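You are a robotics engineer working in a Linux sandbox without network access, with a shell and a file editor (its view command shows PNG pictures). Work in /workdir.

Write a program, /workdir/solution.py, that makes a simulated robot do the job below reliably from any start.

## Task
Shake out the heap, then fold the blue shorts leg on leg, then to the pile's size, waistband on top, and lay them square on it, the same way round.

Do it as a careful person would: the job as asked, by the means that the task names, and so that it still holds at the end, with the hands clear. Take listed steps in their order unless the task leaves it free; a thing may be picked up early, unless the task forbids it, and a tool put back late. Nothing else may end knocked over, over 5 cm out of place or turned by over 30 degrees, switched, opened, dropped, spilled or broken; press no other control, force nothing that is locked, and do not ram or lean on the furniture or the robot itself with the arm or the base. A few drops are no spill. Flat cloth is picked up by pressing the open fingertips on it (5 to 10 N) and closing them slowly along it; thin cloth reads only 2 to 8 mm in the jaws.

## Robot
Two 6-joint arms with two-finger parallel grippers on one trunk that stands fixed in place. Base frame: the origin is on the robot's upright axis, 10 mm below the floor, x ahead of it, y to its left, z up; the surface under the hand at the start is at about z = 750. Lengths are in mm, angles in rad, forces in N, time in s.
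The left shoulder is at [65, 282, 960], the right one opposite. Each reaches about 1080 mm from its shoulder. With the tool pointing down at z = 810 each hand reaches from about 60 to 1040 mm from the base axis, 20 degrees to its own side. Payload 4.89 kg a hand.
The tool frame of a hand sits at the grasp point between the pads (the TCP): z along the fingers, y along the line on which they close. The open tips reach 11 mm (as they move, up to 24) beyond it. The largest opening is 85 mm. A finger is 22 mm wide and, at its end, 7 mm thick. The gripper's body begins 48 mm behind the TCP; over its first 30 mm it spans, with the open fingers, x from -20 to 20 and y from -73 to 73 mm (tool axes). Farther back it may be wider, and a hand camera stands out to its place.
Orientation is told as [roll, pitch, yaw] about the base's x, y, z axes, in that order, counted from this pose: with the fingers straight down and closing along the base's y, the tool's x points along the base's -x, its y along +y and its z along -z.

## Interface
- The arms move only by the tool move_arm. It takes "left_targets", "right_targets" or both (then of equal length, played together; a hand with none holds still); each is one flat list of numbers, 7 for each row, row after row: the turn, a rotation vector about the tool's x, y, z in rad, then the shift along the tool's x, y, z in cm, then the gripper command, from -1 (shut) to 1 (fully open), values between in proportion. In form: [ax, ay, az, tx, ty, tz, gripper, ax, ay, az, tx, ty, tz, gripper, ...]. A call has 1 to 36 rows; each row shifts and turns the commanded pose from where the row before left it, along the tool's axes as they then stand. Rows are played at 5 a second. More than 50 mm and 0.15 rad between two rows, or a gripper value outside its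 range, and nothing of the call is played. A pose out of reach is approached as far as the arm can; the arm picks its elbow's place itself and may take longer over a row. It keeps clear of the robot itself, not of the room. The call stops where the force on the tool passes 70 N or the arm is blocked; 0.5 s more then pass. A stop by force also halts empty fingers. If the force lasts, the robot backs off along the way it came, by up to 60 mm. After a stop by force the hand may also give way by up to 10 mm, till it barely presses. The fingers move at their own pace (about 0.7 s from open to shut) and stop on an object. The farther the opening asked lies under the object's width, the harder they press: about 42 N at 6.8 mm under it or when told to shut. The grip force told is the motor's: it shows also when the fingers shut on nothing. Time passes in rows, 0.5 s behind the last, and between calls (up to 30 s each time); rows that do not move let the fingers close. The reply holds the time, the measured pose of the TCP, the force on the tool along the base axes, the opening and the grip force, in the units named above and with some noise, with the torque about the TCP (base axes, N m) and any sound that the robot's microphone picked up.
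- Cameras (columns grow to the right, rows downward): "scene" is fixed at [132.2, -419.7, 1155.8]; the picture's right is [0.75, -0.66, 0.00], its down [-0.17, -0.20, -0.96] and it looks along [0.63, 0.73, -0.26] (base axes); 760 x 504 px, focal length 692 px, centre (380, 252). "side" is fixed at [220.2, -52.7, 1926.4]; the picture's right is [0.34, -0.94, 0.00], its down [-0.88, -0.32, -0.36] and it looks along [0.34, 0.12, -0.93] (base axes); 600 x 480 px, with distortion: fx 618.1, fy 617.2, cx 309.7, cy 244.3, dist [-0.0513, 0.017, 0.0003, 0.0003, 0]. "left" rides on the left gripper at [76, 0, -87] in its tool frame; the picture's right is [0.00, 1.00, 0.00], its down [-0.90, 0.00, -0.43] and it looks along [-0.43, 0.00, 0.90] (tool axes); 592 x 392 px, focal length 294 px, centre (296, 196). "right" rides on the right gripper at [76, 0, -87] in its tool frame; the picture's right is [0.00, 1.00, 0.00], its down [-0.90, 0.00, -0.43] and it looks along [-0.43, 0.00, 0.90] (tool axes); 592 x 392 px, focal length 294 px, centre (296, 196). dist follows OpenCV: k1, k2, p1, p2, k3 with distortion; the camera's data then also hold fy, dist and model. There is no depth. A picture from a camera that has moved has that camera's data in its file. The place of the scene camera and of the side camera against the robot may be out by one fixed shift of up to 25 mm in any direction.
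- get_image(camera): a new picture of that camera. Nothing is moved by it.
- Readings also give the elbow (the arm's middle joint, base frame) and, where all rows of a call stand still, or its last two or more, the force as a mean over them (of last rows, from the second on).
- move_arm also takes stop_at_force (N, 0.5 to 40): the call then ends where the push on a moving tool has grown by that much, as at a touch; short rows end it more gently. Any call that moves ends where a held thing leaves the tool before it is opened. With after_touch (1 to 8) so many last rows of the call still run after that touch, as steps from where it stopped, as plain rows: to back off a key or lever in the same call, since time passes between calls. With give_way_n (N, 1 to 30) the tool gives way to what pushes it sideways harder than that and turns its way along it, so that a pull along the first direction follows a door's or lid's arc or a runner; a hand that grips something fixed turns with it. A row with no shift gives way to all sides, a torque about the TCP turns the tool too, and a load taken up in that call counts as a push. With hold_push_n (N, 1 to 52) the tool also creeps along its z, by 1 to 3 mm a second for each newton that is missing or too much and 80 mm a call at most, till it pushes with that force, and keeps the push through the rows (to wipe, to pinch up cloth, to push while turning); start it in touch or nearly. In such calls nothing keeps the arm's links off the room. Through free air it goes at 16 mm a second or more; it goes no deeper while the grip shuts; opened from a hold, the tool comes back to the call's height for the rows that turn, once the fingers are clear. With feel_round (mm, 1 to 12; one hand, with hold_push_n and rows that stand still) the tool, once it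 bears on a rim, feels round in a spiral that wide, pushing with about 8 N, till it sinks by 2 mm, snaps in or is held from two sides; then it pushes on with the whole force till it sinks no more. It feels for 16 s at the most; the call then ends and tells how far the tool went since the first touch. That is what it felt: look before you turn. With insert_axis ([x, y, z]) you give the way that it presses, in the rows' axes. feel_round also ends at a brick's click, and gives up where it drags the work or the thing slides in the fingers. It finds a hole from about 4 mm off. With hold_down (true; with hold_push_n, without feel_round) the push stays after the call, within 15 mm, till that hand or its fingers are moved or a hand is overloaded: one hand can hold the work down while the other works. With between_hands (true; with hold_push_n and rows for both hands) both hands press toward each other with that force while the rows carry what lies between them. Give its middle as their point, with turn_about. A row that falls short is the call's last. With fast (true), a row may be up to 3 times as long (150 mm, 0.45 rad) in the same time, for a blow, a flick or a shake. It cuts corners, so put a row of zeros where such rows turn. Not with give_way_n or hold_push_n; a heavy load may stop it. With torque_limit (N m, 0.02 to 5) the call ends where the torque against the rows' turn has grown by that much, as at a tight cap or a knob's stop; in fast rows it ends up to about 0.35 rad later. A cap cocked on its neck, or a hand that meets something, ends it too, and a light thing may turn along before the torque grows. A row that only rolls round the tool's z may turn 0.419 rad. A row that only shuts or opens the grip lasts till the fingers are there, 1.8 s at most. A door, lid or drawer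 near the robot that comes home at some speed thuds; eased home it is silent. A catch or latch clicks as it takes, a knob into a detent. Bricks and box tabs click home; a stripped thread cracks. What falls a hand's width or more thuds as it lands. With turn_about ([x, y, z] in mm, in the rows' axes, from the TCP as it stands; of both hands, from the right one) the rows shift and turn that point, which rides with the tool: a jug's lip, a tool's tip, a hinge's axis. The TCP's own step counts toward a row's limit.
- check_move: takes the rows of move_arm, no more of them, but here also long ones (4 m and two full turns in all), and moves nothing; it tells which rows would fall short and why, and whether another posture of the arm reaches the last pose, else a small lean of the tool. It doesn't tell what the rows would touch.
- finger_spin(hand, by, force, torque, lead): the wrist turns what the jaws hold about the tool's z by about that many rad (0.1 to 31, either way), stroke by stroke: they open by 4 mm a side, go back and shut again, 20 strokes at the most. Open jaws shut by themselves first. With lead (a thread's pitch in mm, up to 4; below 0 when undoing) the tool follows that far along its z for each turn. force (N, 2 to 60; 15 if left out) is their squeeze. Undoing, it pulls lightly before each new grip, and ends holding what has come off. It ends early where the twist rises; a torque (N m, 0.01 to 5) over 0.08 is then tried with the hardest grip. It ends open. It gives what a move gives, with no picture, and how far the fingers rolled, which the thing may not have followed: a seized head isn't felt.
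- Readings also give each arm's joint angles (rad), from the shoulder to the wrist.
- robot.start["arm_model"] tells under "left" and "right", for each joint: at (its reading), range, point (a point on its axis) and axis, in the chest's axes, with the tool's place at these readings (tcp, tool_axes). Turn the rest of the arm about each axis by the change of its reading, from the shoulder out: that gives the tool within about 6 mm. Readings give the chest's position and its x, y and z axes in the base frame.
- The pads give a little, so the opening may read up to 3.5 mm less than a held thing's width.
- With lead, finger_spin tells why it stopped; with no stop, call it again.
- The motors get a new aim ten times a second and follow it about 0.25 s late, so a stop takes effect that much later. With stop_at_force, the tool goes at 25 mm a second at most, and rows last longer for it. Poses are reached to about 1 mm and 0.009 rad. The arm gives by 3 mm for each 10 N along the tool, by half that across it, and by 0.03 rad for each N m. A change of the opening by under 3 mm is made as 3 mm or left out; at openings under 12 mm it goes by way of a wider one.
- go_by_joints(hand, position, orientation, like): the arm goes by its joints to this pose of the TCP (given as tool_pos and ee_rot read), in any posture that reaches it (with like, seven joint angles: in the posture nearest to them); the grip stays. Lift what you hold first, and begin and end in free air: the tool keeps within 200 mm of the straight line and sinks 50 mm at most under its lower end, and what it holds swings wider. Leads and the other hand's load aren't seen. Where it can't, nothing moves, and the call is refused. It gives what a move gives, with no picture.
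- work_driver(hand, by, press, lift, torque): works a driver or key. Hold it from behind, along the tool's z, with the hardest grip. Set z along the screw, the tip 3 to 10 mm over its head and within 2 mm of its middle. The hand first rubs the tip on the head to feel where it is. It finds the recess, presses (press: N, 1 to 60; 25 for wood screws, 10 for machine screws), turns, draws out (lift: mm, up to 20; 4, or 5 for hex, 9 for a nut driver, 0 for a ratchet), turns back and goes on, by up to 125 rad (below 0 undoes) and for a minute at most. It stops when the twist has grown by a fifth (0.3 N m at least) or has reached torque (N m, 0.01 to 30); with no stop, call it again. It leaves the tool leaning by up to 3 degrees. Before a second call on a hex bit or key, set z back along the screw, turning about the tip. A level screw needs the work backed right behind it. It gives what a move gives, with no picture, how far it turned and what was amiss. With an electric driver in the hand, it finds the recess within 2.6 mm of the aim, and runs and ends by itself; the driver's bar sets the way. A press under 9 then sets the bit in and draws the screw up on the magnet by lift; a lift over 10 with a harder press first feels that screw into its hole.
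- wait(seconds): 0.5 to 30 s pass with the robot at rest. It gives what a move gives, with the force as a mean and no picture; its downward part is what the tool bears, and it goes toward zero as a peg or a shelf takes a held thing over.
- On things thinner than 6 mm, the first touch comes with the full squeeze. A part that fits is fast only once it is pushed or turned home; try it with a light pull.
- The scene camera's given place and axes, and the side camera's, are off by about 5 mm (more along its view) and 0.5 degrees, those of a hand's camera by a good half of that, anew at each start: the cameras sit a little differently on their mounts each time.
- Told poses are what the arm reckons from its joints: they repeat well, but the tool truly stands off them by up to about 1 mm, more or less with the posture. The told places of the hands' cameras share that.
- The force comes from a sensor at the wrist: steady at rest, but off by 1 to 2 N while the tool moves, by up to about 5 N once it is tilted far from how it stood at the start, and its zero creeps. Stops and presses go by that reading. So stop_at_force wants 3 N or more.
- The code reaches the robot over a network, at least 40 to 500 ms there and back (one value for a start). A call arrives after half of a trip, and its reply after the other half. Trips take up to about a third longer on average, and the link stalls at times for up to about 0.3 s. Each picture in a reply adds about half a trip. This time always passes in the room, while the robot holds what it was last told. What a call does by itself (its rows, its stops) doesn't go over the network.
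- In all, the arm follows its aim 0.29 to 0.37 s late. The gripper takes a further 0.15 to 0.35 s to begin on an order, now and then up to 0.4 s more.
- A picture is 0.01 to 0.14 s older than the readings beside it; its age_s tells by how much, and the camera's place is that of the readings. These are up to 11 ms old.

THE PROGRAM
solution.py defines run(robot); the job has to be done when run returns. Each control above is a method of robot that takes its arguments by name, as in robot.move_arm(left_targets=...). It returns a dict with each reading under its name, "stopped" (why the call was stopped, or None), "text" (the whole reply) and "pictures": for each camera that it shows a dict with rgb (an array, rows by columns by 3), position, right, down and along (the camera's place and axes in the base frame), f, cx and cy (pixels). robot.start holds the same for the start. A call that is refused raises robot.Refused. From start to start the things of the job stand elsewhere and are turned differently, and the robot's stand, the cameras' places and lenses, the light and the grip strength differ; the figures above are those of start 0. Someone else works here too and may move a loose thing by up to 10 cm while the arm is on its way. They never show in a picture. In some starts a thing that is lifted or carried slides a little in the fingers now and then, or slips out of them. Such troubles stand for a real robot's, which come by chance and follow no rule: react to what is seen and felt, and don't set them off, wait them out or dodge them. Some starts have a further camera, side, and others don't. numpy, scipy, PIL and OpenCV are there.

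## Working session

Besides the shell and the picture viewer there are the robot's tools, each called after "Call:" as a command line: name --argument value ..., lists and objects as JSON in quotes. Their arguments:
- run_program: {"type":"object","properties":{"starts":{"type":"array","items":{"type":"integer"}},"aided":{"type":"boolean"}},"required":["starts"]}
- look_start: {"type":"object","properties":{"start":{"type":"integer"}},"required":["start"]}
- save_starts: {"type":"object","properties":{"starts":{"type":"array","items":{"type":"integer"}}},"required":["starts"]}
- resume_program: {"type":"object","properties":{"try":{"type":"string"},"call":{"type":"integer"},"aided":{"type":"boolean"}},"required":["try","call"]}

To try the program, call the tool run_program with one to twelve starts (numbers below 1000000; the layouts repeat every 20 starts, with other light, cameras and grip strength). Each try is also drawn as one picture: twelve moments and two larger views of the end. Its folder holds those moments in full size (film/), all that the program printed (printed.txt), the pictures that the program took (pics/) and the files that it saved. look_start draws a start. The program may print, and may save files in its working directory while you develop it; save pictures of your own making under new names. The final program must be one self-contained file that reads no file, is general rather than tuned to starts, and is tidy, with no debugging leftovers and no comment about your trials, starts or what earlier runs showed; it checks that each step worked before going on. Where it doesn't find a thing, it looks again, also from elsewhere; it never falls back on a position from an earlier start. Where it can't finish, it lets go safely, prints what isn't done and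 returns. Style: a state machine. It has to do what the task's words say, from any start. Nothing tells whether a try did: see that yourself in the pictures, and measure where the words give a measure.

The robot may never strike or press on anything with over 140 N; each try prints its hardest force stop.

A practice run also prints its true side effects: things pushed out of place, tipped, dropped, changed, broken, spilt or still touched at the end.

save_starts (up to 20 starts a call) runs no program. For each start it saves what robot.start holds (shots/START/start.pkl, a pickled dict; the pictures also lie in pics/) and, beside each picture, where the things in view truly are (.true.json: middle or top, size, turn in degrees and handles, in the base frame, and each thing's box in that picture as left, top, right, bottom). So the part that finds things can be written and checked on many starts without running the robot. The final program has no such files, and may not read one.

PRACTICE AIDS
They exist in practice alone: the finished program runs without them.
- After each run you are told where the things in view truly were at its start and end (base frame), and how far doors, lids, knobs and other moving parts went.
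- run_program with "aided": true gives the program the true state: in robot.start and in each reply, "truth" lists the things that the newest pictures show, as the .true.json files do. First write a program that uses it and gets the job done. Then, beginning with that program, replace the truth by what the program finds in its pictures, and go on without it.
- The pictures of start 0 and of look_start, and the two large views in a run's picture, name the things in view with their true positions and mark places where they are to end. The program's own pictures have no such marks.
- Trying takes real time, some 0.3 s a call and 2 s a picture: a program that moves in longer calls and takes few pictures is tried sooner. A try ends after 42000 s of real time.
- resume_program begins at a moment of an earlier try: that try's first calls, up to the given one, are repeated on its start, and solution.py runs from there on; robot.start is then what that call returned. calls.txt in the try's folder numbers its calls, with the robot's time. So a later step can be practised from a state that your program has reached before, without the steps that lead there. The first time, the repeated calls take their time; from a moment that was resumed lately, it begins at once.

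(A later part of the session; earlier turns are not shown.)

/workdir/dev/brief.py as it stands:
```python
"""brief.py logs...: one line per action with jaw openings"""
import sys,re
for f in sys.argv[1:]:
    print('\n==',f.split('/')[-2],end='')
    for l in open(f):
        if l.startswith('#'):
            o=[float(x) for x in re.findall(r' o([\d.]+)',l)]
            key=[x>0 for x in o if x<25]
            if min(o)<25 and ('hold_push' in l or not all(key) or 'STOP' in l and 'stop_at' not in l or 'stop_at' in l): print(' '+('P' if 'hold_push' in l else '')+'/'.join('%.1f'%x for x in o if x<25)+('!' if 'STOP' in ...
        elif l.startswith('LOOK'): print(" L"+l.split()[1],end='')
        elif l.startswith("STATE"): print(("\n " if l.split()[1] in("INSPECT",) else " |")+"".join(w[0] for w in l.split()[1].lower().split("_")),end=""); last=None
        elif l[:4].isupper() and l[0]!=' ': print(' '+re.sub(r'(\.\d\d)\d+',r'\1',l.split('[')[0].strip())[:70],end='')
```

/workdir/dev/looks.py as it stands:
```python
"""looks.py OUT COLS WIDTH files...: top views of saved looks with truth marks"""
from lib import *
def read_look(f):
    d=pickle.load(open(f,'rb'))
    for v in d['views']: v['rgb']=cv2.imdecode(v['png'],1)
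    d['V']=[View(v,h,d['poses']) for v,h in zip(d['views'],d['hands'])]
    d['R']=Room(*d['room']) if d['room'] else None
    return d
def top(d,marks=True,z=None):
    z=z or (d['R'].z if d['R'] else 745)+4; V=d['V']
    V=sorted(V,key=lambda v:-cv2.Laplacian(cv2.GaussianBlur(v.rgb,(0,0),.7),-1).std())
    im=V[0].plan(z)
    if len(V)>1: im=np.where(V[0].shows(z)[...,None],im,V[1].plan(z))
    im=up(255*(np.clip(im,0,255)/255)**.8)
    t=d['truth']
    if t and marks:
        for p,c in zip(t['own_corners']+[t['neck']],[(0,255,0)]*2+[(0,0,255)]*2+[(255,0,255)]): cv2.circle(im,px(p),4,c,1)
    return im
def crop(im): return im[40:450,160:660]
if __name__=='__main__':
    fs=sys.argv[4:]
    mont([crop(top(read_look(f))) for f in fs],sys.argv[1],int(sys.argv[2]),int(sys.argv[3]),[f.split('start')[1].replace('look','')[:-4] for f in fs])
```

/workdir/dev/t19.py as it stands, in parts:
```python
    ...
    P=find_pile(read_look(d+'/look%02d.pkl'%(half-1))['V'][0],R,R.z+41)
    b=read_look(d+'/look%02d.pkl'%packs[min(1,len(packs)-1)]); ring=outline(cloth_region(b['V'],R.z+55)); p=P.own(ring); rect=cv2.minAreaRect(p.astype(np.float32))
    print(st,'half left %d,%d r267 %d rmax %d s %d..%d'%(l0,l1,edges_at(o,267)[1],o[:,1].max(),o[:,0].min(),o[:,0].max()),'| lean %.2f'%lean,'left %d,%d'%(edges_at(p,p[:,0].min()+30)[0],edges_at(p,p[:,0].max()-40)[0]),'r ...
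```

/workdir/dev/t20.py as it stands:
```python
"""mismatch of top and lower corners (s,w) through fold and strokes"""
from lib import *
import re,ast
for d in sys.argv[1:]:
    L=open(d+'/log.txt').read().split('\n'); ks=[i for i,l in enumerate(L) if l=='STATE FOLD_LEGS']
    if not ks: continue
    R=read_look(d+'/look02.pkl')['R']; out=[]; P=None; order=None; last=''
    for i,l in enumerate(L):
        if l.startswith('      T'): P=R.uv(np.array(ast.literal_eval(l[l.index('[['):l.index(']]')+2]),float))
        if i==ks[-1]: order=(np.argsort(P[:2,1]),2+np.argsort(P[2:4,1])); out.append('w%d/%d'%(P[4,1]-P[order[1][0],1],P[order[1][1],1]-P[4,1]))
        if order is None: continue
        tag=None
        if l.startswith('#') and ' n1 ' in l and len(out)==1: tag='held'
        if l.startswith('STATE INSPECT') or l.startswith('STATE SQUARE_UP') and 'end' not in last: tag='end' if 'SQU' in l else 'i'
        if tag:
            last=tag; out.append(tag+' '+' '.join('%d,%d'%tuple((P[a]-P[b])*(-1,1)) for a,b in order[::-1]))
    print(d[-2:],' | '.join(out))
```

Call:
run_program --starts '[83,85,86,88,89,90,92,93,99,101,111,115]' --aided true

```text
start 83: the program ran to its end; ended at 528 s after 221 calls; force stops 0; side effects: none; picture: runs/013_start83/film.png
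truly, at the start (base frame, mm): blue shorts middle [655.0, -40.0, 766.0], its own corners (two of the hem, then the upper outer ends) [[671.0, -90.0, 737.0], [689.0, 22.0, 737.0], [714.0, 11.0, 764.0], [705.0, -67.0, 737.0]], the middle of its top edge [642.0, 45.0, 785.0], 21% lying open; folded shorts middle [508.0, 337.0, 768.0], turned -78.0 degrees; folded shorts middle [502.0, 334.0, 752.0], turned -81.0 degrees; work board middle [514.0, 335.0, 740.0], turned -79.0 degrees; letter box door of flat 7 middle [528.0, -601.0, 1002.0], turned to 0.0 degrees (shut 0.0, open 88.0); letter flap of flat 7 middle [528.0, -602.0, 1035.0], turned to -0.0 degrees (shut 0.0, open 80.0); letter box door of flat 5 middle [528.0, -601.0, 1127.0], turned to 0.0 degrees (shut 0.0, open 88.0); letter flap of flat 5 middle [528.0, -602.0, 1160.0], turned to -0.0 degrees (shut 0.0, open 80.0); letter box lock of flat 7 middle [427.0, -607.0, 985.0], turned to 0.0 degrees (shut 0.0, open 90.0); letter box lock of flat 5 middle [427.0, -607.0, 1110.0], turned to 0.0 degrees (shut 0.0, open 90.0); guest towel middle [803.0, -566.0, 759.0], its own corners [[762.0, -564.0, 738.0], [881.0, -651.0, 738.0], [920.0, -529.0, 738.0], [647.0, -541.0, 738.0]], 26% lying open
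truly, at the end (base frame, mm): blue shorts middle [544.0, -235.0, 773.0], its own corners (two of the hem, then the upper outer ends) [[472.0, -219.0, 737.0], [501.0, -239.0, 736.0], [621.0, -211.0, 768.0], [584.0, -269.0, 768.0]], the middle of its top edge [606.0, -166.0, 774.0], 15% lying open
truly, parts that move: letter box door of flat 7 turns from 0 (shut) to 88 (open) degrees: 0 at the start, 0 to 0 on the way, 0 at the end; letter flap of flat 7 turns from 0 (shut) to 80 (open) degrees: -0 at the start, -0 to -0 on the way, -0 at the end; letter box door of flat 5 turns from 0 (shut) to 88 (open) degrees: 0 at the start, 0 to 0 on the way, 0 at the end; letter flap of flat 5 turns from 0 (shut) to 80 (open) degrees: -0 at the start, -0 to -0 on the way, -0 at the end; letter box lock of flat 7 turns from 0 (shut) to 90 (open) degrees: 0 at the start, 0 to 0 on the way, 0 at the end; letter box lock of flat 5 turns from 0 (shut) to 90 (open) degrees: 0 at the start, 0 to 0 on the way, 0 at the end; letter box door of flat 8 turns from 0 (shut) to 88 (open) degrees: 0 at the start, 0 to 0 on the way, 0 at the end; letter box door of flat 6 turns from 0 (shut) to 88 (open) degrees: 0 at the start, 0 to 0 on the way, 0 at the end
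dev time up

start 85: the program ran to its end; ended at 416 s after 185 calls; force stops 0; side effects: none; picture: runs/013_start85/film.png
truly, at the start (base frame, mm): blue shorts middle [637.0, 47.0, 764.0], its own corners (two of the hem, then the upper outer ends) [[686.0, 39.0, 732.0], [673.0, 156.0, 732.0], [564.0, 162.0, 735.0], [547.0, 12.0, 734.0]], the middle of its top edge [612.0, 121.0, 732.0], 18% lying open; folded shorts middle [439.0, 421.0, 764.0], turned -86.0 degrees; folded shorts middle [433.0, 407.0, 748.0], turned -88.0 degrees; work board middle [445.0, 419.0, 736.0], turned -87.0 degrees; letter flap of flat 7 middle [604.0, -513.0, 1031.0], turned to -0.0 degrees (shut 0.0, open 80.0); letter box door of flat 7 middle [604.0, -512.0, 998.0], turned to 0.0 degrees (shut 0.0, open 88.0); letter box door of flat 5 middle [604.0, -512.0, 1123.0], turned to 0.0 degrees (shut 0.0, open 88.0); letter flap of flat 5 middle [604.0, -513.0, 1156.0], turned to -0.0 degrees (shut 0.0, open 80.0); letter box lock of flat 7 middle [505.0, -532.0, 981.0], turned to 0.0 degrees (shut 0.0, open 90.0); letter box lock of flat 5 middle [505.0, -532.0, 1106.0], turned to 0.0 degrees (shut 0.0, open 90.0)
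truly, at the end (base frame, mm): blue shorts middle [419.0, 441.0, 783.0], its own corners (two of the hem, then the upper outer ends) [[491.0, 332.0, 779.0], [459.0, 274.0, 774.0], [577.0, 401.0, 804.0], [578.0, 409.0, 786.0]], the middle of its top edge [565.0, 578.0, 788.0], 31% lying open; letter flap of flat 5 middle [604.0, -513.0, 1156.0], turned to -0.0 degrees (shut 0.0, open 80.0); letter box door of flat 6 middle [334.0, -528.0, 1123.0], turned to 0.0 degrees (shut 0.0, open 88.0)
truly, parts that move: letter flap of flat 7 turns from 0 (shut) to 80 (open) degrees: -0 at the start, -0 to -0 on the way, -0 at the end; letter box door of flat 7 turns from 0 (shut) to 88 (open) degrees: 0 at the start, 0 to 0 on the way, 0 at the end; letter box door of flat 5 turns from 0 (shut) to 88 (open) degrees: 0 at the start, 0 to 0 on the way, 0 at the end; letter flap of flat 5 turns from 0 (shut) to 80 (open) degrees: -0 at the start, -0 to -0 on the way, -0 at the end; letter box lock of flat 7 turns from 0 (shut) to 90 (open) degrees: 0 at the start, 0 to 0 on the way, 0 at the end; letter box lock of flat 5 turns from 0 (shut) to 90 (open) degrees: 0 at the start, 0 to 0 on the way, 0 at the end; letter box door of flat 6 turns from 0 (shut) to 88 (open) degrees: 0 at the start, 0 to 0 on the way, 0 at the end; letter box door of flat 8 turns from 0 (shut) to 88 (open) degrees: 0 at the start, 0 to 0 on the way, 0 at the end

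start 86: the program ran to its end; ended at 465 s after 191 calls; force stops 0; side effects: none; picture: runs/013_start86/film.png
truly, at the start (base frame, mm): blue shorts middle [604.0, 29.0, 778.0], its own corners (two of the hem, then the upper outer ends) [[585.0, 78.0, 748.0], [573.0, -34.0, 748.0], [548.0, -25.0, 776.0], [552.0, 53.0, 748.0]], the middle of its top edge [621.0, -55.0, 797.0], 21% lying open; folded shorts middle [464.0, 404.0, 780.0], turned -97.0 degrees; folded shorts middle [456.0, 398.0, 763.0], turned -99.0 degrees; work board middle [469.0, 400.0, 751.0], turned -98.0 degrees; letter box door of flat 5 middle [534.0, -551.0, 1138.0], turned to 0.0 degrees (shut 0.0, open 88.0); letter flap of flat 7 middle [534.0, -552.0, 1047.0], turned to -0.0 degrees (shut 0.0, open 80.0); letter flap of flat 5 middle [534.0, -552.0, 1172.0], turned to -0.0 degrees (shut 0.0, open 80.0); letter box door of flat 7 middle [534.0, -551.0, 1013.0], turned to 0.0 degrees (shut 0.0, open 88.0); letter box lock of flat 5 middle [433.0, -562.0, 1122.0], turned to 0.0 degrees (shut 0.0, open 90.0); letter box lock of flat 7 middle [433.0, -562.0, 997.0], turned to 0.0 degrees (shut 0.0, open 90.0)
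truly, at the end (base frame, mm): blue shorts middle [799.0, -295.0, 782.0], its own corners (two of the hem, then the upper outer ends) [[741.0, -224.0, 762.0], [644.0, -266.0, 765.0], [760.0, -243.0, 785.0], [821.0, -277.0, 769.0]], the middle of its top edge [798.0, -205.0, 766.0], 15% lying open; letter flap of flat 5 middle [534.0, -552.0, 1172.0], turned to -0.0 degrees (shut 0.0, open 80.0)
truly, parts that move: letter box door of flat 5 turns from 0 (shut) to 88 (open) degrees: 0 at the start, 0 to 0 on the way, 0 at the end; letter flap of flat 7 turns from 0 (shut) to 80 (open) degrees: -0 at the start, -0 to -0 on the way, -0 at the end; letter flap of flat 5 turns from 0 (shut) to 80 (open) degrees: -0 at the start, -0 to -0 on the way, -0 at the end; letter box door of flat 7 turns from 0 (shut) to 88 (open) degrees: 0 at the start, 0 to 0 on the way, 0 at the end; letter box lock of flat 5 turns from 0 (shut) to 90 (open) degrees: 0 at the start, 0 to 0 on the way, 0 at the end; letter box lock of flat 7 turns from 0 (shut) to 90 (open) degrees: 0 at the start, 0 to 0 on the way, 0 at the end; letter box door of flat 8 turns from 0 (shut) to 88 (open) degrees: 0 at the start, 0 to 0 on the way, 0 at the end; letter flap of flat 8 turns from 0 (shut) to 80 (open) degrees: -0 at the start, -0 to -0 on the way, -0 at the end
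dev time up

start 88: the program ran to its end; ended at 483 s after 203 calls; force stops 0; side effects: none; picture: runs/013_start88/film.png
truly, at the start (base frame, mm): blue shorts middle [647.0, 21.0, 766.0], its own corners (two of the hem, then the upper outer ends) [[598.0, 28.0, 735.0], [614.0, -88.0, 735.0], [723.0, -91.0, 738.0], [736.0, 58.0, 736.0]], the middle of its top edge [674.0, -52.0, 735.0], 18% lying open; folded shorts middle [454.0, 342.0, 766.0], turned -93.0 degrees; folded shorts middle [448.0, 338.0, 750.0], turned -95.0 degrees; work board middle [459.0, 339.0, 738.0], turned -94.0 degrees; letter flap of flat 7 middle [629.0, -579.0, 1033.0], turned to -0.0 degrees (shut 0.0, open 80.0); letter box door of flat 7 middle [628.0, -578.0, 1000.0], turned to 0.0 degrees (shut 0.0, open 88.0); letter box door of flat 5 middle [628.0, -578.0, 1125.0], turned to 0.0 degrees (shut 0.0, open 88.0); letter flap of flat 5 middle [629.0, -579.0, 1158.0], turned to -0.0 degrees (shut 0.0, open 80.0); letter box lock of flat 7 middle [530.0, -600.0, 983.0], turned to 0.0 degrees (shut 0.0, open 90.0)
truly, at the end (base frame, mm): blue shorts middle [441.0, 361.0, 786.0], its own corners (two of the hem, then the upper outer ends) [[446.0, 219.0, 776.0], [490.0, 210.0, 786.0], [594.0, 298.0, 786.0], [592.0, 303.0, 805.0]], the middle of its top edge [610.0, 472.0, 787.0], 30% lying open
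truly, parts that move: letter flap of flat 7 turns from 0 (shut) to 80 (open) degrees: -0 at the start, -0 to -0 on the way, -0 at the end; letter box door of flat 7 turns from 0 (shut) to 88 (open) degrees: 0 at the start, 0 to 0 on the way, 0 at the end; letter box door of flat 5 turns from 0 (shut) to 88 (open) degrees: 0 at the start, 0 to 0 on the way, 0 at the end; letter flap of flat 5 turns from 0 (shut) to 80 (open) degrees: -0 at the start, -0 to -0 on the way, -0 at the end; letter box lock of flat 7 turns from 0 (shut) to 90 (open) degrees: 0 at the start, 0 to 0 on the way, 0 at the end; letter box door of flat 8 turns from 0 (shut) to 88 (open) degrees: 0 at the start, 0 to 0 on the way, 0 at the end; letter flap of flat 8 turns from 0 (shut) to 80 (open) degrees: -0 at the start, -0 to -0 on the way, -0 at the end; letter box lock of flat 5 turns from 0 (shut) to 90 (open) degrees: 0 at the start, 0 to 0 on the way, 0 at the end
dev time up

start 89: the program ran to its end; ended at 429 s after 159 calls; force stops 0; side effects: none; picture: runs/013_start89/film.png
truly, at the start (base frame, mm): blue shorts middle [674.0, -104.0, 767.0], its own corners (two of the hem, then the upper outer ends) [[689.0, -154.0, 738.0], [710.0, -43.0, 738.0], [735.0, -54.0, 765.0], [724.0, -132.0, 738.0]], the middle of its top edge [664.0, -18.0, 786.0], 21% lying open; folded shorts middle [527.0, 263.0, 769.0], turned -99.0 degrees; folded shorts middle [518.0, 255.0, 753.0], turned -102.0 degrees; work board middle [532.0, 259.0, 741.0], turned -101.0 degrees
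truly, at the end (base frame, mm): blue shorts middle [535.0, -304.0, 762.0], its own corners (two of the hem, then the upper outer ends) [[432.0, -433.0, 738.0], [620.0, -232.0, 778.0], [580.0, -187.0, 755.0], [453.0, -315.0, 738.0]], the middle of its top edge [602.0, -315.0, 738.0], 21% lying open
truly, parts that move: letter box door of flat 8 turns from 0 (shut) to 88 (open) degrees: 0 at the start, 0 to 0 on the way, 0 at the end; letter box lock of flat 7 turns from 0 (shut) to 90 (open) degrees: 0 at the start, 0 to 0 on the way, 0 at the end; letter box door of flat 7 turns from 0 (shut) to 88 (open) degrees: 0 at the start, 0 to 0 on the way, 0 at the end; letter flap of flat 7 turns from 0 (shut) to 80 (open) degrees: -0 at the start, -0 to -0 on the way, -0 at the end
dev time up

start 90: the program ran to its end; ended at 443 s after 190 calls; force stops 0; side effects: none; picture: runs/013_start90/film.png
truly, at the start (base frame, mm): blue shorts middle [629.0, 4.0, 765.0], its own corners (two of the hem, then the upper outer ends) [[646.0, -45.0, 735.0], [662.0, 67.0, 735.0], [687.0, 56.0, 763.0], [680.0, -21.0, 735.0]], the middle of its top edge [614.0, 89.0, 784.0], 21% lying open; folded shorts middle [433.0, 416.0, 767.0], turned -92.0 degrees; folded shorts middle [425.0, 403.0, 751.0], turned -95.0 degrees; work board middle [438.0, 413.0, 738.0], turned -93.0 degrees; work board middle [858.0, 142.0, 1358.0], turned -93.0 degrees
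truly, at the end (base frame, mm): blue shorts middle [754.0, -249.0, 759.0], its own corners (two of the hem, then the upper outer ends) [[816.0, -253.0, 781.0], [840.0, -237.0, 785.0], [732.0, -142.0, 743.0], [626.0, -149.0, 748.0]], the middle of its top edge [685.0, -263.0, 736.0], 22% lying open; work board middle [858.0, 142.0, 1358.0], turned -93.0 degrees
truly, parts that move: letter box door of flat 8 turns from 0 (shut) to 88 (open) degrees: 0 at the start, 0 to 0 on the way, 0 at the end; letter box lock of flat 7 turns from 0 (shut) to 90 (open) degrees: 0 at the start, 0 to 0 on the way, 0 at the end; letter flap of flat 8 turns from 0 (shut) to 80 (open) degrees: -0 at the start, -0 to -0 on the way, -0 at the end; letter box door of flat 7 turns from 0 (shut) to 88 (open) degrees: 0 at the start, 0 to 0 on the way, 0 at the end; letter flap of flat 7 turns from 0 (shut) to 80 (open) degrees: -0 at the start, -0 to -0 on the way, -0 at the end; letter box door of flat 5 turns from 0 (shut) to 88 (open) degrees: 0 at the start, 0 to 0 on the way, 0 at the end; letter flap of flat 5 turns from 0 (shut) to 80 (open) degrees: -0 at the start, -0 to -0 on the way, -0 at the end
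dev time up

start 92: the program ran to its end; ended at 445 s after 190 calls; force stops 0; side effects: none; picture: runs/013_start92/film.png
truly, at the start (base frame, mm): blue shorts middle [625.0, 82.0, 771.0], its own corners (two of the hem, then the upper outer ends) [[601.0, 128.0, 742.0], [602.0, 15.0, 742.0], [576.0, 21.0, 769.0], [571.0, 99.0, 742.0]], the middle of its top edge [653.0, 0.0, 790.0], 21% lying open; folded shorts middle [457.0, 430.0, 773.0], turned -69.0 degrees; folded shorts middle [453.0, 426.0, 757.0], turned -71.0 degrees; work board middle [463.0, 430.0, 745.0], turned -70.0 degrees; letter flap of flat 7 middle [626.0, -503.0, 1040.0], turned to -0.0 degrees (shut 0.0, open 80.0); letter box door of flat 7 middle [626.0, -503.0, 1007.0], turned to 0.0 degrees (shut 0.0, open 88.0); letter box door of flat 5 middle [626.0, -503.0, 1132.0], turned to 0.0 degrees (shut 0.0, open 88.0); letter box lock of flat 7 middle [528.0, -526.0, 990.0], turned to 0.0 degrees (shut 0.0, open 90.0); letter box lock of flat 5 middle [528.0, -526.0, 1115.0], turned to 0.0 degrees (shut 0.0, open 90.0); letter flap of flat 5 middle [626.0, -503.0, 1165.0], turned to -0.0 degrees (shut 0.0, open 80.0); letter flap of flat 8 middle [358.0, -529.0, 1040.0], turned to -0.0 degrees (shut 0.0, open 80.0); letter box door of flat 8 middle [357.0, -528.0, 1007.0], turned to 0.0 degrees (shut 0.0, open 88.0); letter box door of flat 6 middle [357.0, -528.0, 1132.0], turned to 0.0 degrees (shut 0.0, open 88.0); letter flap of flat 6 middle [358.0, -529.0, 1165.0], turned to -0.0 degrees (shut 0.0, open 80.0)
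truly, at the end (base frame, mm): blue shorts middle [694.0, -109.0, 774.0], its own corners (two of the hem, then the upper outer ends) [[773.0, -159.0, 742.0], [704.0, -100.0, 742.0], [842.0, -142.0, 753.0], [820.0, -127.0, 747.0]], the middle of its top edge [725.0, -18.0, 742.0], 17% lying open; letter flap of flat 6 middle [358.0, -529.0, 1165.0], turned to -0.0 degrees (shut 0.0, open 80.0); letter box door of flat 6 middle [357.0, -528.0, 1132.0], turned to 0.0 degrees (shut 0.0, open 88.0); letter flap of flat 5 middle [626.0, -503.0, 1165.0], turned to -0.0 degrees (shut 0.0, open 80.0)
truly, parts that move: letter flap of flat 7 turns from 0 (shut) to 80 (open) degrees: -0 at the start, -0 to -0 on the way, -0 at the end; letter box door of flat 7 turns from 0 (shut) to 88 (open) degrees: 0 at the start, 0 to 0 on the way, 0 at the end; letter box door of flat 5 turns from 0 (shut) to 88 (open) degrees: 0 at the start, 0 to 0 on the way, 0 at the end; letter box lock of flat 7 turns from 0 (shut) to 90 (open) degrees: 0 at the start, 0 to 0 on the way, 0 at the end; letter box lock of flat 5 turns from 0 (shut) to 90 (open) degrees: 0 at the start, 0 to 0 on the way, 0 at the end; letter flap of flat 5 turns from 0 (shut) to 80 (open) degrees: -0 at the start, -0 to -0 on the way, -0 at the end; letter flap of flat 8 turns from 0 (shut) to 80 (open) degrees: -0 at the start, -0 to -0 on the way, -0 at the end; letter box door of flat 8 turns from 0 (shut) to 88 (open) degrees: 0 at the start, 0 to 0 on the way, 0 at the end
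dev time up

start 93: the program ran to its end; ended at 528 s after 213 calls; force stops 0; side effects: none; picture: runs/013_start93/film.png
truly, at the start (base frame, mm): blue shorts middle [610.0, -26.0, 765.0], its own corners (two of the hem, then the upper outer ends) [[630.0, -75.0, 736.0], [639.0, 38.0, 736.0], [665.0, 30.0, 763.0], [662.0, -49.0, 736.0]], the middle of its top edge [590.0, 57.0, 784.0], 21% lying open; folded shorts middle [446.0, 331.0, 767.0], turned -101.0 degrees; folded shorts middle [441.0, 329.0, 751.0], turned -104.0 degrees; work board middle [451.0, 328.0, 739.0], turned -102.0 degrees
truly, at the end (base frame, mm): blue shorts middle [535.0, -187.0, 765.0], its own corners (two of the hem, then the upper outer ends) [[524.0, -191.0, 833.0], [532.0, -186.0, 826.0], [399.0, -235.0, 748.0], [529.0, -263.0, 737.0]], the middle of its top edge [470.0, -217.0, 746.0], 16% lying open
truly, parts that move: letter box door of flat 8 turns from 0 (shut) to 88 (open) degrees: 0 at the start, 0 to 0 on the way, 0 at the end; letter box lock of flat 7 turns from 0 (shut) to 90 (open) degrees: 0 at the start, 0 to 0 on the way, 0 at the end; letter box door of flat 7 turns from 0 (shut) to 88 (open) degrees: 0 at the start, 0 to 0 on the way, 0 at the end; letter flap of flat 7 turns from 0 (shut) to 80 (open) degrees: -0 at the start, -0 to -0 on the way, -0 at the end; letter box door of flat 5 turns from 0 (shut) to 88 (open) degrees: 0 at the start, 0 to 0 on the way, 0 at the end
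dev time up

start 99: the program ran to its end; ended at 524 s after 223 calls; force stops 0; side effects: none; picture: runs/013_start99/film.png
truly, at the start (base frame, mm): blue shorts middle [629.0, 21.0, 761.0], its own corners (two of the hem, then the upper outer ends) [[647.0, -28.0, 732.0], [660.0, 84.0, 731.0], [686.0, 74.0, 759.0], [680.0, -4.0, 732.0]], the middle of its top edge [612.0, 105.0, 780.0], 21% lying open; folded shorts middle [445.0, 421.0, 763.0], turned -82.0 degrees; folded shorts middle [442.0, 414.0, 747.0], turned -84.0 degrees; work board middle [451.0, 420.0, 735.0], turned -83.0 degrees; letter flap of flat 7 middle [528.0, -547.0, 1030.0], turned to -0.0 degrees (shut 0.0, open 80.0); letter box door of flat 7 middle [528.0, -546.0, 997.0], turned to 0.0 degrees (shut 0.0, open 88.0); letter box door of flat 5 middle [528.0, -546.0, 1122.0], turned to 0.0 degrees (shut 0.0, open 88.0); letter flap of flat 5 middle [528.0, -547.0, 1155.0], turned to -0.0 degrees (shut 0.0, open 80.0); work board middle [855.0, 164.0, 1355.0], turned -92.0 degrees
truly, at the end (base frame, mm): blue shorts middle [427.0, 437.0, 782.0], its own corners (two of the hem, then the upper outer ends) [[510.0, 310.0, 784.0], [474.0, 301.0, 773.0], [578.0, 404.0, 784.0], [584.0, 436.0, 784.0]], the middle of its top edge [554.0, 577.0, 794.0], 30% lying open; work board middle [855.0, 164.0, 1355.0], turned -92.0 degrees
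truly, parts that move: letter flap of flat 7 turns from 0 (shut) to 80 (open) degrees: -0 at the start, -0 to -0 on the way, -0 at the end; letter box door of flat 7 turns from 0 (shut) to 88 (open) degrees: 0 at the start, 0 to 0 on the way, 0 at the end; letter box door of flat 5 turns from 0 (shut) to 88 (open) degrees: 0 at the start, 0 to 0 on the way, 0 at the end; letter flap of flat 5 turns from 0 (shut) to 80 (open) degrees: -0 at the start, -0 to -0 on the way, -0 at the end; letter box door of flat 8 turns from 0 (shut) to 88 (open) degrees: 0 at the start, 0 to 0 on the way, 0 at the end; letter box lock of flat 7 turns from 0 (shut) to 90 (open) degrees: 0 at the start, 0 to 0 on the way, 0 at the end; letter flap of flat 8 turns from 0 (shut) to 80 (open) degrees: -0 at the start, -0 to -0 on the way, -0 at the end; letter box lock of flat 5 turns from 0 (shut) to 90 (open) degrees: 0 at the start, 0 to 0 on the way, 0 at the end

start 101: the program ran to its end; ended at 351 s after 129 calls; force stops 0; side effects: none; picture: runs/013_start101/film.png
truly, at the start (base frame, mm): blue shorts middle [655.0, -136.0, 775.0], its own corners (two of the hem, then the upper outer ends) [[607.0, -121.0, 743.0], [605.0, -239.0, 743.0], [712.0, -259.0, 746.0], [748.0, -113.0, 744.0]], the middle of its top edge [670.0, -213.0, 743.0], 18% lying open; folded shorts middle [528.0, 194.0, 775.0], turned -95.0 degrees; folded shorts middle [519.0, 183.0, 758.0], turned -97.0 degrees; work board middle [533.0, 191.0, 746.0], turned -96.0 degrees
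truly, at the end (base frame, mm): blue shorts middle [815.0, -235.0, 758.0], its own corners (two of the hem, then the upper outer ends) [[779.0, -205.0, 766.0], [895.0, -8.0, 743.0], [835.0, -187.0, 774.0], [834.0, -445.0, 773.0]], the middle of its top edge [835.0, -369.0, 763.0], 28% lying open
truly, parts that move: letter box door of flat 7 turns from 0 (shut) to 88 (open) degrees: 0 at the start, 0 to 0 on the way, 0 at the end
dev time up

start 111: the program ran to its end; ended at 500 s after 209 calls; force stops 0; side effects: none; picture: runs/013_start111/film.png
truly, at the start (base frame, mm): blue shorts middle [673.0, 37.0, 779.0], its own corners (two of the hem, then the upper outer ends) [[698.0, -9.0, 750.0], [697.0, 103.0, 750.0], [723.0, 97.0, 777.0], [728.0, 19.0, 750.0]], the middle of its top edge [646.0, 118.0, 798.0], 21% lying open; letter flap of flat 7 middle [647.0, -539.0, 1048.0], turned to -0.0 degrees (shut 0.0, open 80.0); letter box door of flat 7 middle [646.0, -538.0, 1015.0], turned to 0.0 degrees (shut 0.0, open 88.0); letter box door of flat 5 middle [646.0, -538.0, 1140.0], turned to 0.0 degrees (shut 0.0, open 88.0); folded shorts middle [426.0, 385.0, 781.0], turned -78.0 degrees; letter flap of flat 5 middle [647.0, -539.0, 1173.0], turned to -0.0 degrees (shut 0.0, open 80.0); folded shorts middle [422.0, 375.0, 765.0], turned -80.0 degrees; work board middle [432.0, 383.0, 753.0], turned -79.0 degrees; letter box lock of flat 7 middle [548.0, -561.0, 998.0], turned to 0.0 degrees (shut 0.0, open 90.0); letter box lock of flat 5 middle [548.0, -561.0, 1123.0], turned to 0.0 degrees (shut 0.0, open 90.0); guest towel middle [911.0, -456.0, 772.0], its own corners [[871.0, -461.0, 751.0], [1003.0, -525.0, 751.0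], [1020.0, -399.0, 751.0], [754.0, -458.0, 751.0]], 26% lying open
truly, at the end (base frame, mm): blue shorts middle [412.0, 396.0, 801.0], its own corners (two of the hem, then the upper outer ends) [[520.0, 276.0, 804.0], [475.0, 235.0, 784.0], [572.0, 362.0, 794.0], [573.0, 405.0, 801.0]], the middle of its top edge [537.0, 532.0, 813.0], 31% lying open
truly, parts that move: letter flap of flat 7 turns from 0 (shut) to 80 (open) degrees: -0 at the start, -0 to -0 on the way, -0 at the end; letter box door of flat 7 turns from 0 (shut) to 88 (open) degrees: 0 at the start, 0 to 0 on the way, 0 at the end; letter box door of flat 5 turns from 0 (shut) to 88 (open) degrees: 0 at the start, 0 to 0 on the way, 0 at the end; letter flap of flat 5 turns from 0 (shut) to 80 (open) degrees: -0 at the start, -0 to -0 on the way, -0 at the end; letter box lock of flat 7 turns from 0 (shut) to 90 (open) degrees: 0 at the start, 0 to 0 on the way, 0 at the end; letter box lock of flat 5 turns from 0 (shut) to 90 (open) degrees: 0 at the start, 0 to 0 on the way, 0 at the end; letter box door of flat 8 turns from 0 (shut) to 88 (open) degrees: 0 at the start, 0 to 0 on the way, 0 at the end; letter flap of flat 8 turns from 0 (shut) to 80 (open) degrees: -0 at the start, -0 to -0 on the way, -0 at the end

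start 115: the program ran to its end; ended at 469 s after 192 calls; force stops 0; side effects: none; picture: runs/013_start115/film.png
truly, at the start (base frame, mm): blue shorts middle [586.0, -12.0, 779.0], its own corners (two of the hem, then the upper outer ends) [[566.0, 36.0, 750.0], [557.0, -77.0, 749.0], [531.0, -68.0, 777.0], [534.0, 10.0, 750.0]], the middle of its top edge [606.0, -96.0, 798.0], 21% lying open; guest towel middle [806.0, -536.0, 772.0], its own corners [[766.0, -537.0, 751.0], [892.0, -613.0, 751.0], [920.0, -488.0, 751.0], [649.0, -524.0, 751.0]], 26% lying open; folded shorts middle [392.0, 377.0, 781.0], turned -89.0 degrees; folded shorts middle [385.0, 363.0, 765.0], turned -92.0 degrees; work board middle [397.0, 375.0, 753.0], turned -90.0 degrees; work board middle [833.0, 129.0, 1373.0], turned -90.0 degrees
truly, at the end (base frame, mm): blue shorts middle [579.0, -123.0, 754.0], its own corners (two of the hem, then the upper outer ends) [[401.0, 127.0, 749.0], [334.0, -401.0, 757.0], [787.0, -317.0, 763.0], [806.0, 50.0, 770.0]], the middle of its top edge [804.0, -134.0, 755.0], 86% lying open; work board middle [833.0, 129.0, 1373.0], turned -90.0 degrees
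truly, parts that move: letter box door of flat 8 turns from 0 (shut) to 88 (open) degrees: 0 at the start, 0 to 0 on the way, 0 at the end; letter box lock of flat 7 turns from 0 (shut) to 90 (open) degrees: 0 at the start, 0 to 0 on the way, 0 at the end; letter box door of flat 7 turns from 0 (shut) to 88 (open) degrees: 0 at the start, 0 to 0 on the way, 0 at the end; letter flap of flat 7 turns from 0 (shut) to 80 (open) degrees: -0 at the start, -0 to -0 on the way, -0 at the end; letter box door of flat 5 turns from 0 (shut) to 88 (open) degrees: 0 at the start, 0 to 0 on the way, 0 at the end
dev time up
```

```bash
cd /workdir/dev; cat > seq.py <<'E'
"""seq.py logs: one short line per try"""
import sys,re
for f in sys.argv[1:]:
    out=[f.split('start')[1].split('/')[0]+':']; look=0
    for l in open(f):
        w=l.split()
        if not w: continue
        if w[0]=='LOOK': look=w[1]
        elif w[0]=='STATE' and w[1] not in('INSPECT','SURVEY','RECOVER','TRAIL_OUT','SPREAD_BY_HEMS','PAT_DOWN','CHECK'): out.append(''.join(x[0] for x in w[1].lower().split('_'))+'@%s'%look)
        elif w[0]=='SPAN': out[-1]+='(%d)'%float(w[1])
        elif w[0]=='FIT' and out[-1][:2] in('sb','tb'): out.append('[%s %s]'%(w[1][1:],w[3]))
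        elif w[0]=='TROUBLE': out.append('!'+' '.join(w[1:]).split(' @')[0][-22:]+'!')
        elif w[0]=='PACKET': out.append('\n   P@%s '%look+' '.join(w[1:]))
        elif w[0]=='CREASE' and (out[-1][:2]=='s@' or 'P@' in out[-1]): out.append('c'+w[1])
        elif w[0] in('FORCED','TIMEUP','Traceback'): out.append(w[0])
    print(*out)
E
python3 seq.py ../runs/013_*/log.txt
```

```text
101: tc@2 tc@3 tt@3(366) !o not hold far corners! tt@4(429) !o not hold far corners! tt@5(432) !o not hold far corners! tt@6(445) !o not hold far corners! tt@7(470) tc@9 tt@9(462) TIMEUP
111: tc@2 tc@3 tt@3(540) tc@5 tt@5(567) tc@7 tt@7(567) tc@9 tt@9(580) sbw@11(328) [.69 g-3,73] sbw@12(329) [.91 g-5,21] fl@13 s@14 s@15 c0.61 fop@16 
   P@19 [ 4. -8. 1. 11.] turn -0.02 share 0.88 moved 0.00 c0.52
115: tc@2 tc@3 tt@3(535) sbw@5(325) [.79 g-19,38] fl@6 s@7 s@8 c0.65 fop@9 
   P@12 [ -3. -0. 11. -10.] turn -0.05 share 0.90 moved 0.00 c0.59 FORCED tc@13 tc@14 tt@14(577) sbw@16(329) [.69 g-5,126] sbw@17(330) [.65 g-8,67] TIMEUP
83: tc@2 tc@3 tt@3(467) sbw@5(337) [.84 g-19,43] fl@6 s@7 s@8 c0.97 fop@9 
   P@12 [-10. 6. 12. -7.] turn 0.03 share 0.88 moved 0.00 c0.77 FORCED tc@13 tc@14 tt@14 !orts is not to be seen! tc@18 tt@18(382) !o not hold far corners! tt@19(379) !o not hold far corners! tt@20(389) !o not hold far corners! tt@21(420) !o not hold far corners! TIMEUP
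85: tc@2 sbw@3 !e no room for the move! sbw@4 !e no room for the move! sbw@5 !e no room for the move! tc@6 tt@6(489) sbw@8(323) [.31 g-98,192] sbw@9 !e no room for the move! sbw@10 !e no room for the move! sbw@11 !e no room for the move! tc@12 tt@12(440) !o not hold far corners! tt@13(475) sbw@15(341) [.84 g-6,38] fl@16 s@17 s@18 c0.67 fop@19 
   P@22 [ 2. -2. 11. -11.] turn 0.00 share 0.84 moved 0.01 c0.76
86: tc@2 tc@3 tt@3(519) sbw@5(319) [.72 g-13,88] sbw@6(326) [.83 g-14,44] fl@7 s@8 s@9 c0.80 fop@10 
   P@13 [ 7. -11. 9. 8.] turn -0.09 share 0.90 moved 0.00 c0.67 FORCED tc@14 tc@15 tt@15 !orts is not to be seen! tc@19 tt@19 !orts is not to be seen! TIMEUP
88: tc@2 tc@3 tt@3 !orts is not to be seen! tc@7 tt@7(514) sbw@9(299) [.47 g-9,97] sbw@10(314) [.72 g-6,59] th@11(580) sbw@12(328) [.62 g-8,54] sbw@13(318) [.88 g-6,22] fl@14 s@15 s@16 c0.59 fop@17 
   P@20 [ 12. -1. 9. -23.] turn -0.07 share 0.77 moved 0.00 c0.63 !ey are not of its size! TIMEUP
89: tc@2 tc@3 tt@3(440) !o not hold far corners! tt@4(422) !o not hold far corners! tt@5(425) !o not hold far corners! tt@6(425) !o not hold far corners! tt@7(438) !o not hold far corners! tt@8(432) !o not hold far corners! tt@9(442) !o not hold far corners! tt@10(446) !o not hold far corners! tt@11(435) !o not hold far corners! TIMEUP
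90: tc@2 tc@3 tt@3(484) sbw@5(328) [.80 g-15,61] sbw@6(334) [.78 g-11,44] fl@7 s@8 s@9 c0.60 fop@10 
   P@13 [ 2. -4. 7. -6.] turn -0.04 share 0.89 moved 0.00 c0.64 FORCED tc@14 tc@15 !ped out of the fingers! tc@16 tc@17 tt@17 !orts is not to be seen! TIMEUP
92: tc@2 tc@3 tt@3(527) sbw@5(337) [.65 g-15,72] sbw@6(315) [.79 g-9,39] fl@7 s@8 s@9 c0.76 fop@10 
   P@13 [ 9. -0. -2. -9.] turn 0.00 share 0.88 moved 0.00 c0.63 FORCED tc@14 tc@15 tt@15 !rts are not to be seen! tt@18 !rts are not to be seen! tt@21 !rts are not to be seen! TIMEUP
93: tc@2 tc@3 tt@3(504) sbw@5(328) [.71 g-10,68] sbw@6(314) [.73 g-14,54] fl@7 s@8 s@9 c0.54 fop@10 
   P@13 [10. -5. -9. 3.] turn -0.07 share 0.90 moved 0.00 c0.51 FORCED tc@14 tc@15 tt@15(438) !o not hold far corners! tt@16(441) !o not hold far corners! tt@17(440) !o not hold far corners! tt@18(435) !o not hold far corners! TIMEUP
99: tc@2 tc@3 tt@3(514) sbw@5(289) [.54 g-43,96] tbf@6 [.52 g-20,82] tbf@7 [.54 g-22,82] sbw@8(277) [.42 g-10,101] tc@9 tt@9(538) sbw@11(330) [.64 g-3,98] sbw@12(331) [.92 g-6,36] fl@13 s@14 s@15 c0.66 fop@16 
   P@19 [ 4. 1. 1. -6.] turn 0.02 share 0.93 moved 0.00 c0.58
```

```bash
cd /workdir/dev; r=../runs/013_start; python3 packs.py ../v/a.png 4 400 ${r}111/look19.pkl ${r}115/look12.pkl ${r}83/look12.pkl ${r}85/look22.pkl ${r}86/look13.pkl ${r}88/look20.pkl ${r}90/look13.pkl ${r}92/look13.pkl ${r}93/look13.pkl ${r}99/look19.pkl $(ls ${r}88/pics/*scene.png | tail -1) $(ls ${r}93/pics/*scene.png | tail -1); sed -i 's/packs\[min(1,len(packs)-1)\]/packs[0]/' t19.py; python3 t19.py ../runs/013_*; sed -i "s/l.startswith('STATE SQUARE_UP')/l.startswith('STATE CHECK')/; s/'SQU' in l/'CHECK' in l/; s/        if order is None: continue/        if order is None or last=='end': continue/" t20.py; python3 t20.py ../runs/013_*
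```

```text
111 half left 8,-10 r267 267 rmax 297 s -4..467 | lean 0.40 left 11,6 rfold 303 rmax 320 s -8..269 rect 278 311 -1.6 pile err [-1.21  4.43] 0.003
115 half left 12,5 r267 258 rmax 306 s -5..464 | lean 0.42 left 8,0 rfold 268 rmax 300 s -2..278 rect 274 300 -3.1 pile err [2.47 2.11] -0.001
83 half left 2,5 r267 264 rmax 298 s -1..472 | lean 0.41 left -6,5 rfold 284 rmax 302 s 6..280 rect 275 307 0.9 pile err [0.17 0.7 ] -0.005
85 half left 6,-1 r267 265 rmax 298 s -3..466 | lean 0.28 left 2,0 rfold 285 rmax 300 s -6..279 rect 285 298 -0.4 pile err [1.53 1.49] 0.006
86 half left 12,-2 r267 267 rmax 297 s 1..465 | lean 0.26 left 29,10 rfold 288 rmax 316 s -11..277 rect 286 296 -4.9 pile err [-0.03 -0.84] -0.002
88 half left 11,3 r267 265 rmax 297 s -6..468 | lean 0.31 left 15,-1 rfold 282 rmax 287 s -16..277 rect 284 291 -2.5 pile err [-1.05 -4.15] -0.006
90 half left 10,-3 r267 264 rmax 305 s -1..466 | lean 0.37 left 9,4 rfold 292 rmax 304 s -6..274 rect 281 300 -0.8 pile err [ 2.22 -2.47] -0.005
92 half left 2,2 r267 270 rmax 293 s -1..464 | lean 0.37 left -1,2 rfold 290 rmax 301 s -13..266 rect 280 300 1.2 pile err [ 2.71 -5.75] -0.002
93 half left 15,1 r267 263 rmax 300 s 0..463 | lean 0.26 left 26,3 rfold 285 rmax 313 s -14..259 rect 256 296 -5.5 pile err [ 1.63 -0.53] -0.003
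99 half left 8,0 r267 265 rmax 308 s 0..466 | lean 0.43 left -1,6 rfold 282 rmax 303 s -8..269 rect 277 304 1.0 pile err [-1.21 -0.58] -0.004
11 w183/184 | held 8,-23 -9,-36 | i 7,10 -8,18 | i 6,10 -10,10 | i 2,25 -10,41 | end 5,42 48,36
15 w182/191 | held 3,-39 5,-32 | i -2,-5 -1,-26 | i -2,-6 -1,-29 | i -1,9 -4,-5 | end 6,14 56,14
83 w182/195 | held 7,-41 10,0 | i 11,3 8,-4 | i 9,1 8,-5 | i 4,16 14,0 | end -5,24 37,4
85 w184/181 | held 3,-23 6,2 | i 0,5 19,30 | i 0,4 19,27 | i 0,18 19,53 | end 1,7 35,55
86 w171/194 | held 8,-31 -17,-63 | i 0,-17 -19,-26 | i 0,-21 -19,-29 | i 2,-12 -16,-15 | end 0,-18 39,-40
88 w178/184 | held -5,-40 -6,-49 | i -6,-16 -2,13 | i -6,-16 -3,8 | i -7,-7 -6,26 | end 1,-5 43,-12
90 w180/193 | held 13,-37 -17,-47 | i 11,-16 -21,-43 | i 12,-17 -22,-42 | i 11,13 -1,10 | end 12,7 23,-5
92 w176/169 | held -2,-18 19,16 | i -2,0 17,21 | i -3,-2 16,14 | i -12,11 14,38 | end -6,-4 41,13
93 w170/192 | held 5,-45 -15,-41 | i 6,-30 -31,-51 | i 6,-31 -30,-50 | i 12,-1 -18,26 | end 15,-5 52,-5
99 w188/180 | held 12,-21 6,20 | i 13,13 9,32 | i 13,13 7,27 | i 6,24 18,33 | end 5,32 35,10
```

View /workdir/v/a.png

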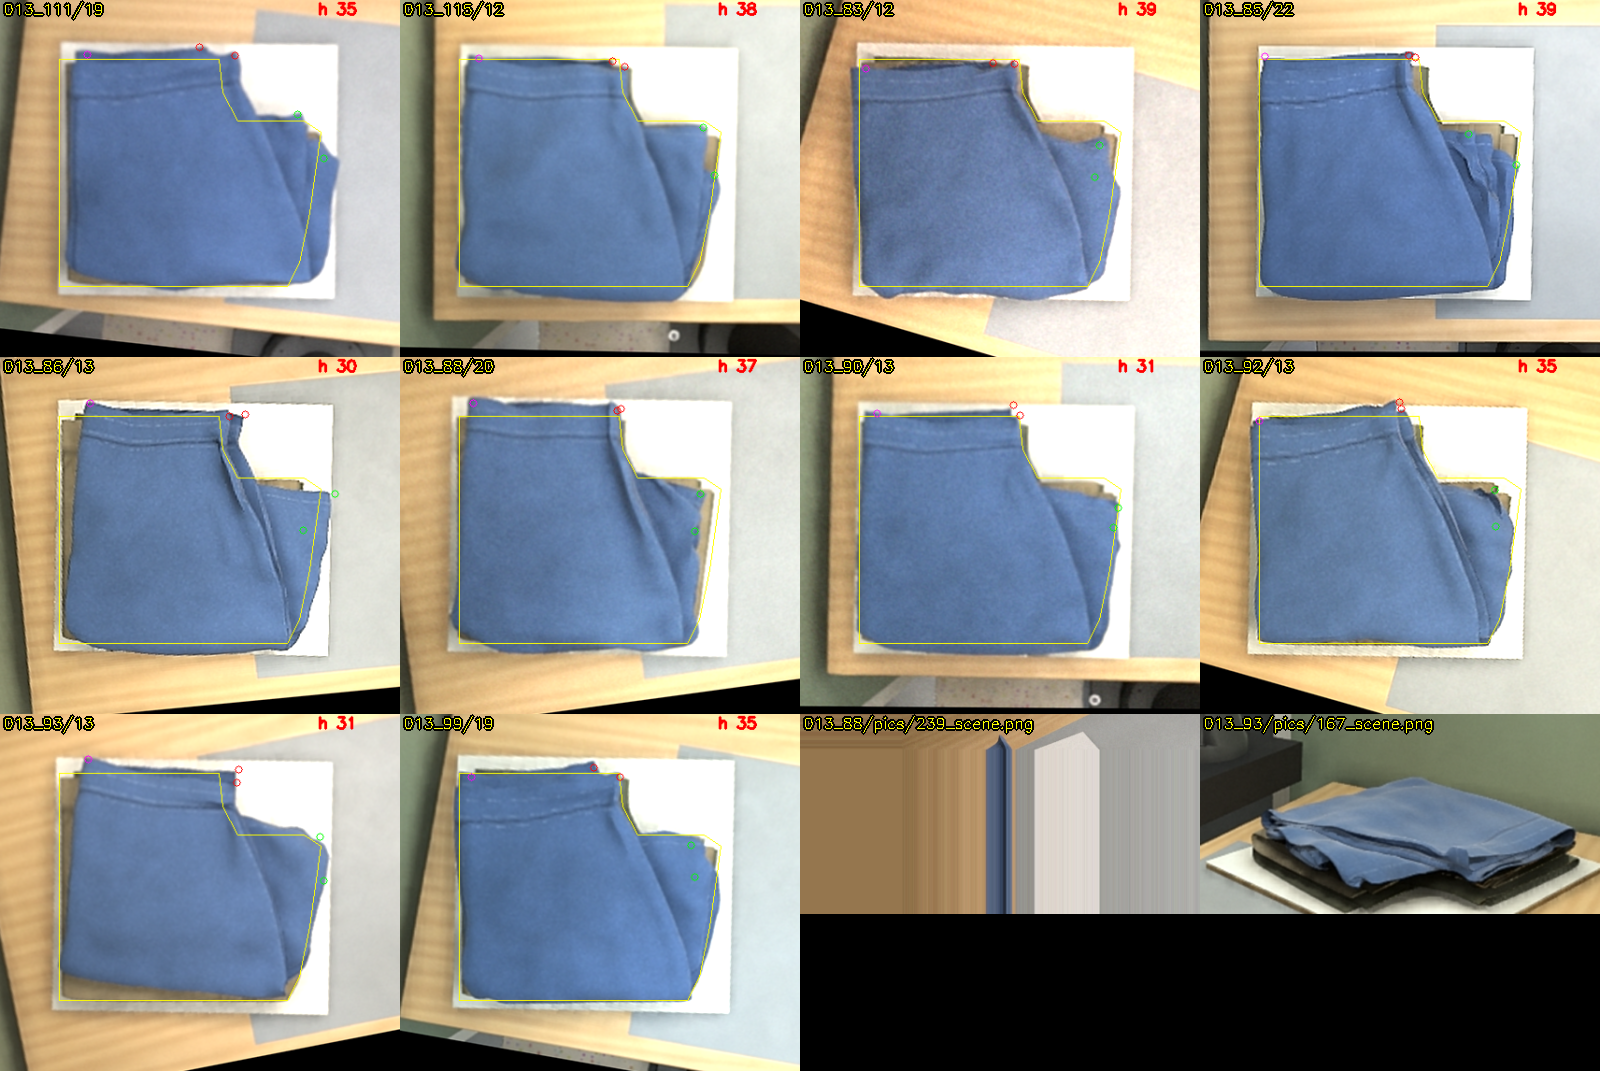

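```bash
cd /workdir/dev; r=../runs/013_start; python3 looks.py ../v/a.png 5 330 ${r}89/look{03,04,05,07,11}.pkl ${r}101/look{03,04,05,08,09}.pkl ${r}93/look{15,16,18}.pkl ${r}83/look{14,15,18,19}.pkl ${r}86/look{15,16}.pkl ${r}92/look16.pkl; python3 brief.py ${r}{89,101}/log.txt | cut -c1-900 | sed 's/TROUBLE the hands do not hold far corners @ |r |to//g'; python3 brief.py ${r}{93,83,86,92,90}/log.txt | grep -A4 FORCED | cut -c1-500 | sed 's/TROUBLE the hands do not hold far corners @ |r |to//g' | grep -v FORCED; cat grips.py
```

```text
== 013_start89 |s L1 PILE 41.50
 i L2 |tc P6.4 |to
 i L3 |tc P8.5 |to |tt L4 TAIL P10.4 |sbh 4.8/6.8 SPAN 440.77  |tt L5 TAIL P12.0 |sbh 10.4/6.0 SPAN 422.04  |tt L6 TAIL P12.3 |sbh 9.6/5.6 SPAN 425.50  |tt L7 TAIL P12.0 |sbh 9.6/4.4 SPAN 425.56  |tt L8 TAIL P12.0 |sbh 9.6/4.0 SPAN 438.21  |tt L9 TAIL P11.2 |sbh 9.2/4.0 SPAN 432.35  |tt L10 TAIL P11.6 |sbh 9.6/3.6 SPAN 442.74  |tt L11 TAIL P10.0 |sbh 8.5/3.6 SPAN 446.36  |tt L12 TAIL P12.7 |sbh 8.8/3.2 SPAN 435.49 TROUBLE the hands do not hold far corners @ |r TIMEUP
== 013_start101 |s L1 PILE 41.50
 i L2 |tc P2.7 |to
 i L3 |tc P9.7 |to |tt L4 TAIL P8.1 |sbh 6.8/8.4 SPAN 366.98  |tt L5 TAIL P7.6 |sbh 6.5/7.6 SPAN 429.27  |tt L6 TAIL P5.9 |sbh 5.7/7.6 SPAN 432.18  |tt L7 TAIL P8.1 |sbh 6.8/7.3 SPAN 445.85  |tt L8 TAIL P8.1 |sbh 6.5/6.8 SPAN 470.72
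 i L9 |tc P5.9 |to |tt L10 TAIL P7.6 |sbh 5.7/5.7 SPAN 462.28
 i L11 TIMEUP
 i L14 |tc P4.4 |to
 i L15 |tc P7.6 |to |tt L16 TAIL P10.8 |sbh 8.4/6.4 SPAN 438.54  |tt L17 TAIL P12.8 |sbh 10.0/6.4 SPAN 441.44  |tt L18 TAIL P12.4 |sbh 11.2/6.0 SPAN 440.06  |tt L19 TAIL P14.4 |sbh 12.8/6.0 SPAN 435.71 TROUBLE the hands do not hold far corners @ |r TIMEUP
== 013_start83 |s L1 PILE 40.50
 i L2 |tc P3.6 |to
--
 i L13 |tc P8.4 |to
 i L14 |tc P10.8 |to |tt L15 L16 L17 TAIL TROUBLE the tail of the shorts is not to be seen @ |r |to
 i L18 |tc P8.8 |to |tt L19 TAIL P7.2 |sbh 3.2/8.4 SPAN 382.93  |tt L20 TAIL P8.4 |sbh 6.8/8.4 SPAN 379.14  |tt L21 TAIL P5.6 |sbh 5.2/8.0 SPAN 389.29  |tt L22 TAIL P9.6 |sbh 3.6/8.0 SPAN 420.04 TROUBLE the hands do not hold far corners @ |r TIMEUP
== 013_start86 |s L1 PILE 40.99
--
 i L14 |tc P8.4 |to
 i L15 |tc P10.0 |to |tt L16 L17 L18 TAIL TROUBLE the tail of the shorts is not to be seen @ |r |to
 i L19 |tc P11.9 |to |tt L20 TAIL TROUBLE the tail of the shorts is not to be seen @ |r |to
 i L21 TIMEUP
--
 i L14 |tc P6.8 |to
 i L15 |tc P11.1 |to |tt L16 L17 L18 TROUBLE the shorts are not to be seen @ |r |to |tt L19 L20 L21 TROUBLE the shorts are not to be seen @ |r |to |tt L22 L23 L24 TROUBLE the shorts are not to be seen @ |r
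 i L25 TIMEUP
== 013_start90 |s L1 PILE 40.80
--
 i L14 |tc P7.6 |to
 i L15 |tc P7.6 |to 0.0! TROUBLE the cloth slipped out of the fingers @ |r
 i L16 |tc P11.6 |to
 i L17 |tc P6.1 |to |tt L18 TAIL TROUBLE the tail of the shorts is not to be seen @ |r |to
"""which corners each stretch held (truth): H hem, W waist + distance"""
import sys,re,json,numpy as np
for f in sys.argv[1:]:
    L=open(f).read().split('\n'); print('\n'+f.split('start')[1][:-8],end=' '); st=''
    for k,l in enumerate(L):
        if l.startswith('STATE'):
            st=l.split()[1]
            if st=='SPREAD_BY_HEMS': print('->',end='')
        if l.startswith('FIT flat'): print('[%s/%s]'%(l.split()[2][1:],l.split()[4][1:]),end=' ')
        if 'stop_at' in l and st=='TAKE_TAIL' and L[k+1].strip().startswith('T'):
            T=np.array(json.loads(L[k+1][L[k+1].index('['):L[k+1].rindex(']')+1]))[:4]; s=''
            for p in re.findall(r'\| . (\[.*?\])',l):
                d=np.linalg.norm(T-json.loads(p),axis=1); s+='HHWW'[d.argmin()]+str(int(d.min()/10))+'+'*int((d<60).sum()>1)
            print(s+':'+L[k+2][5:8],end=' ')
```

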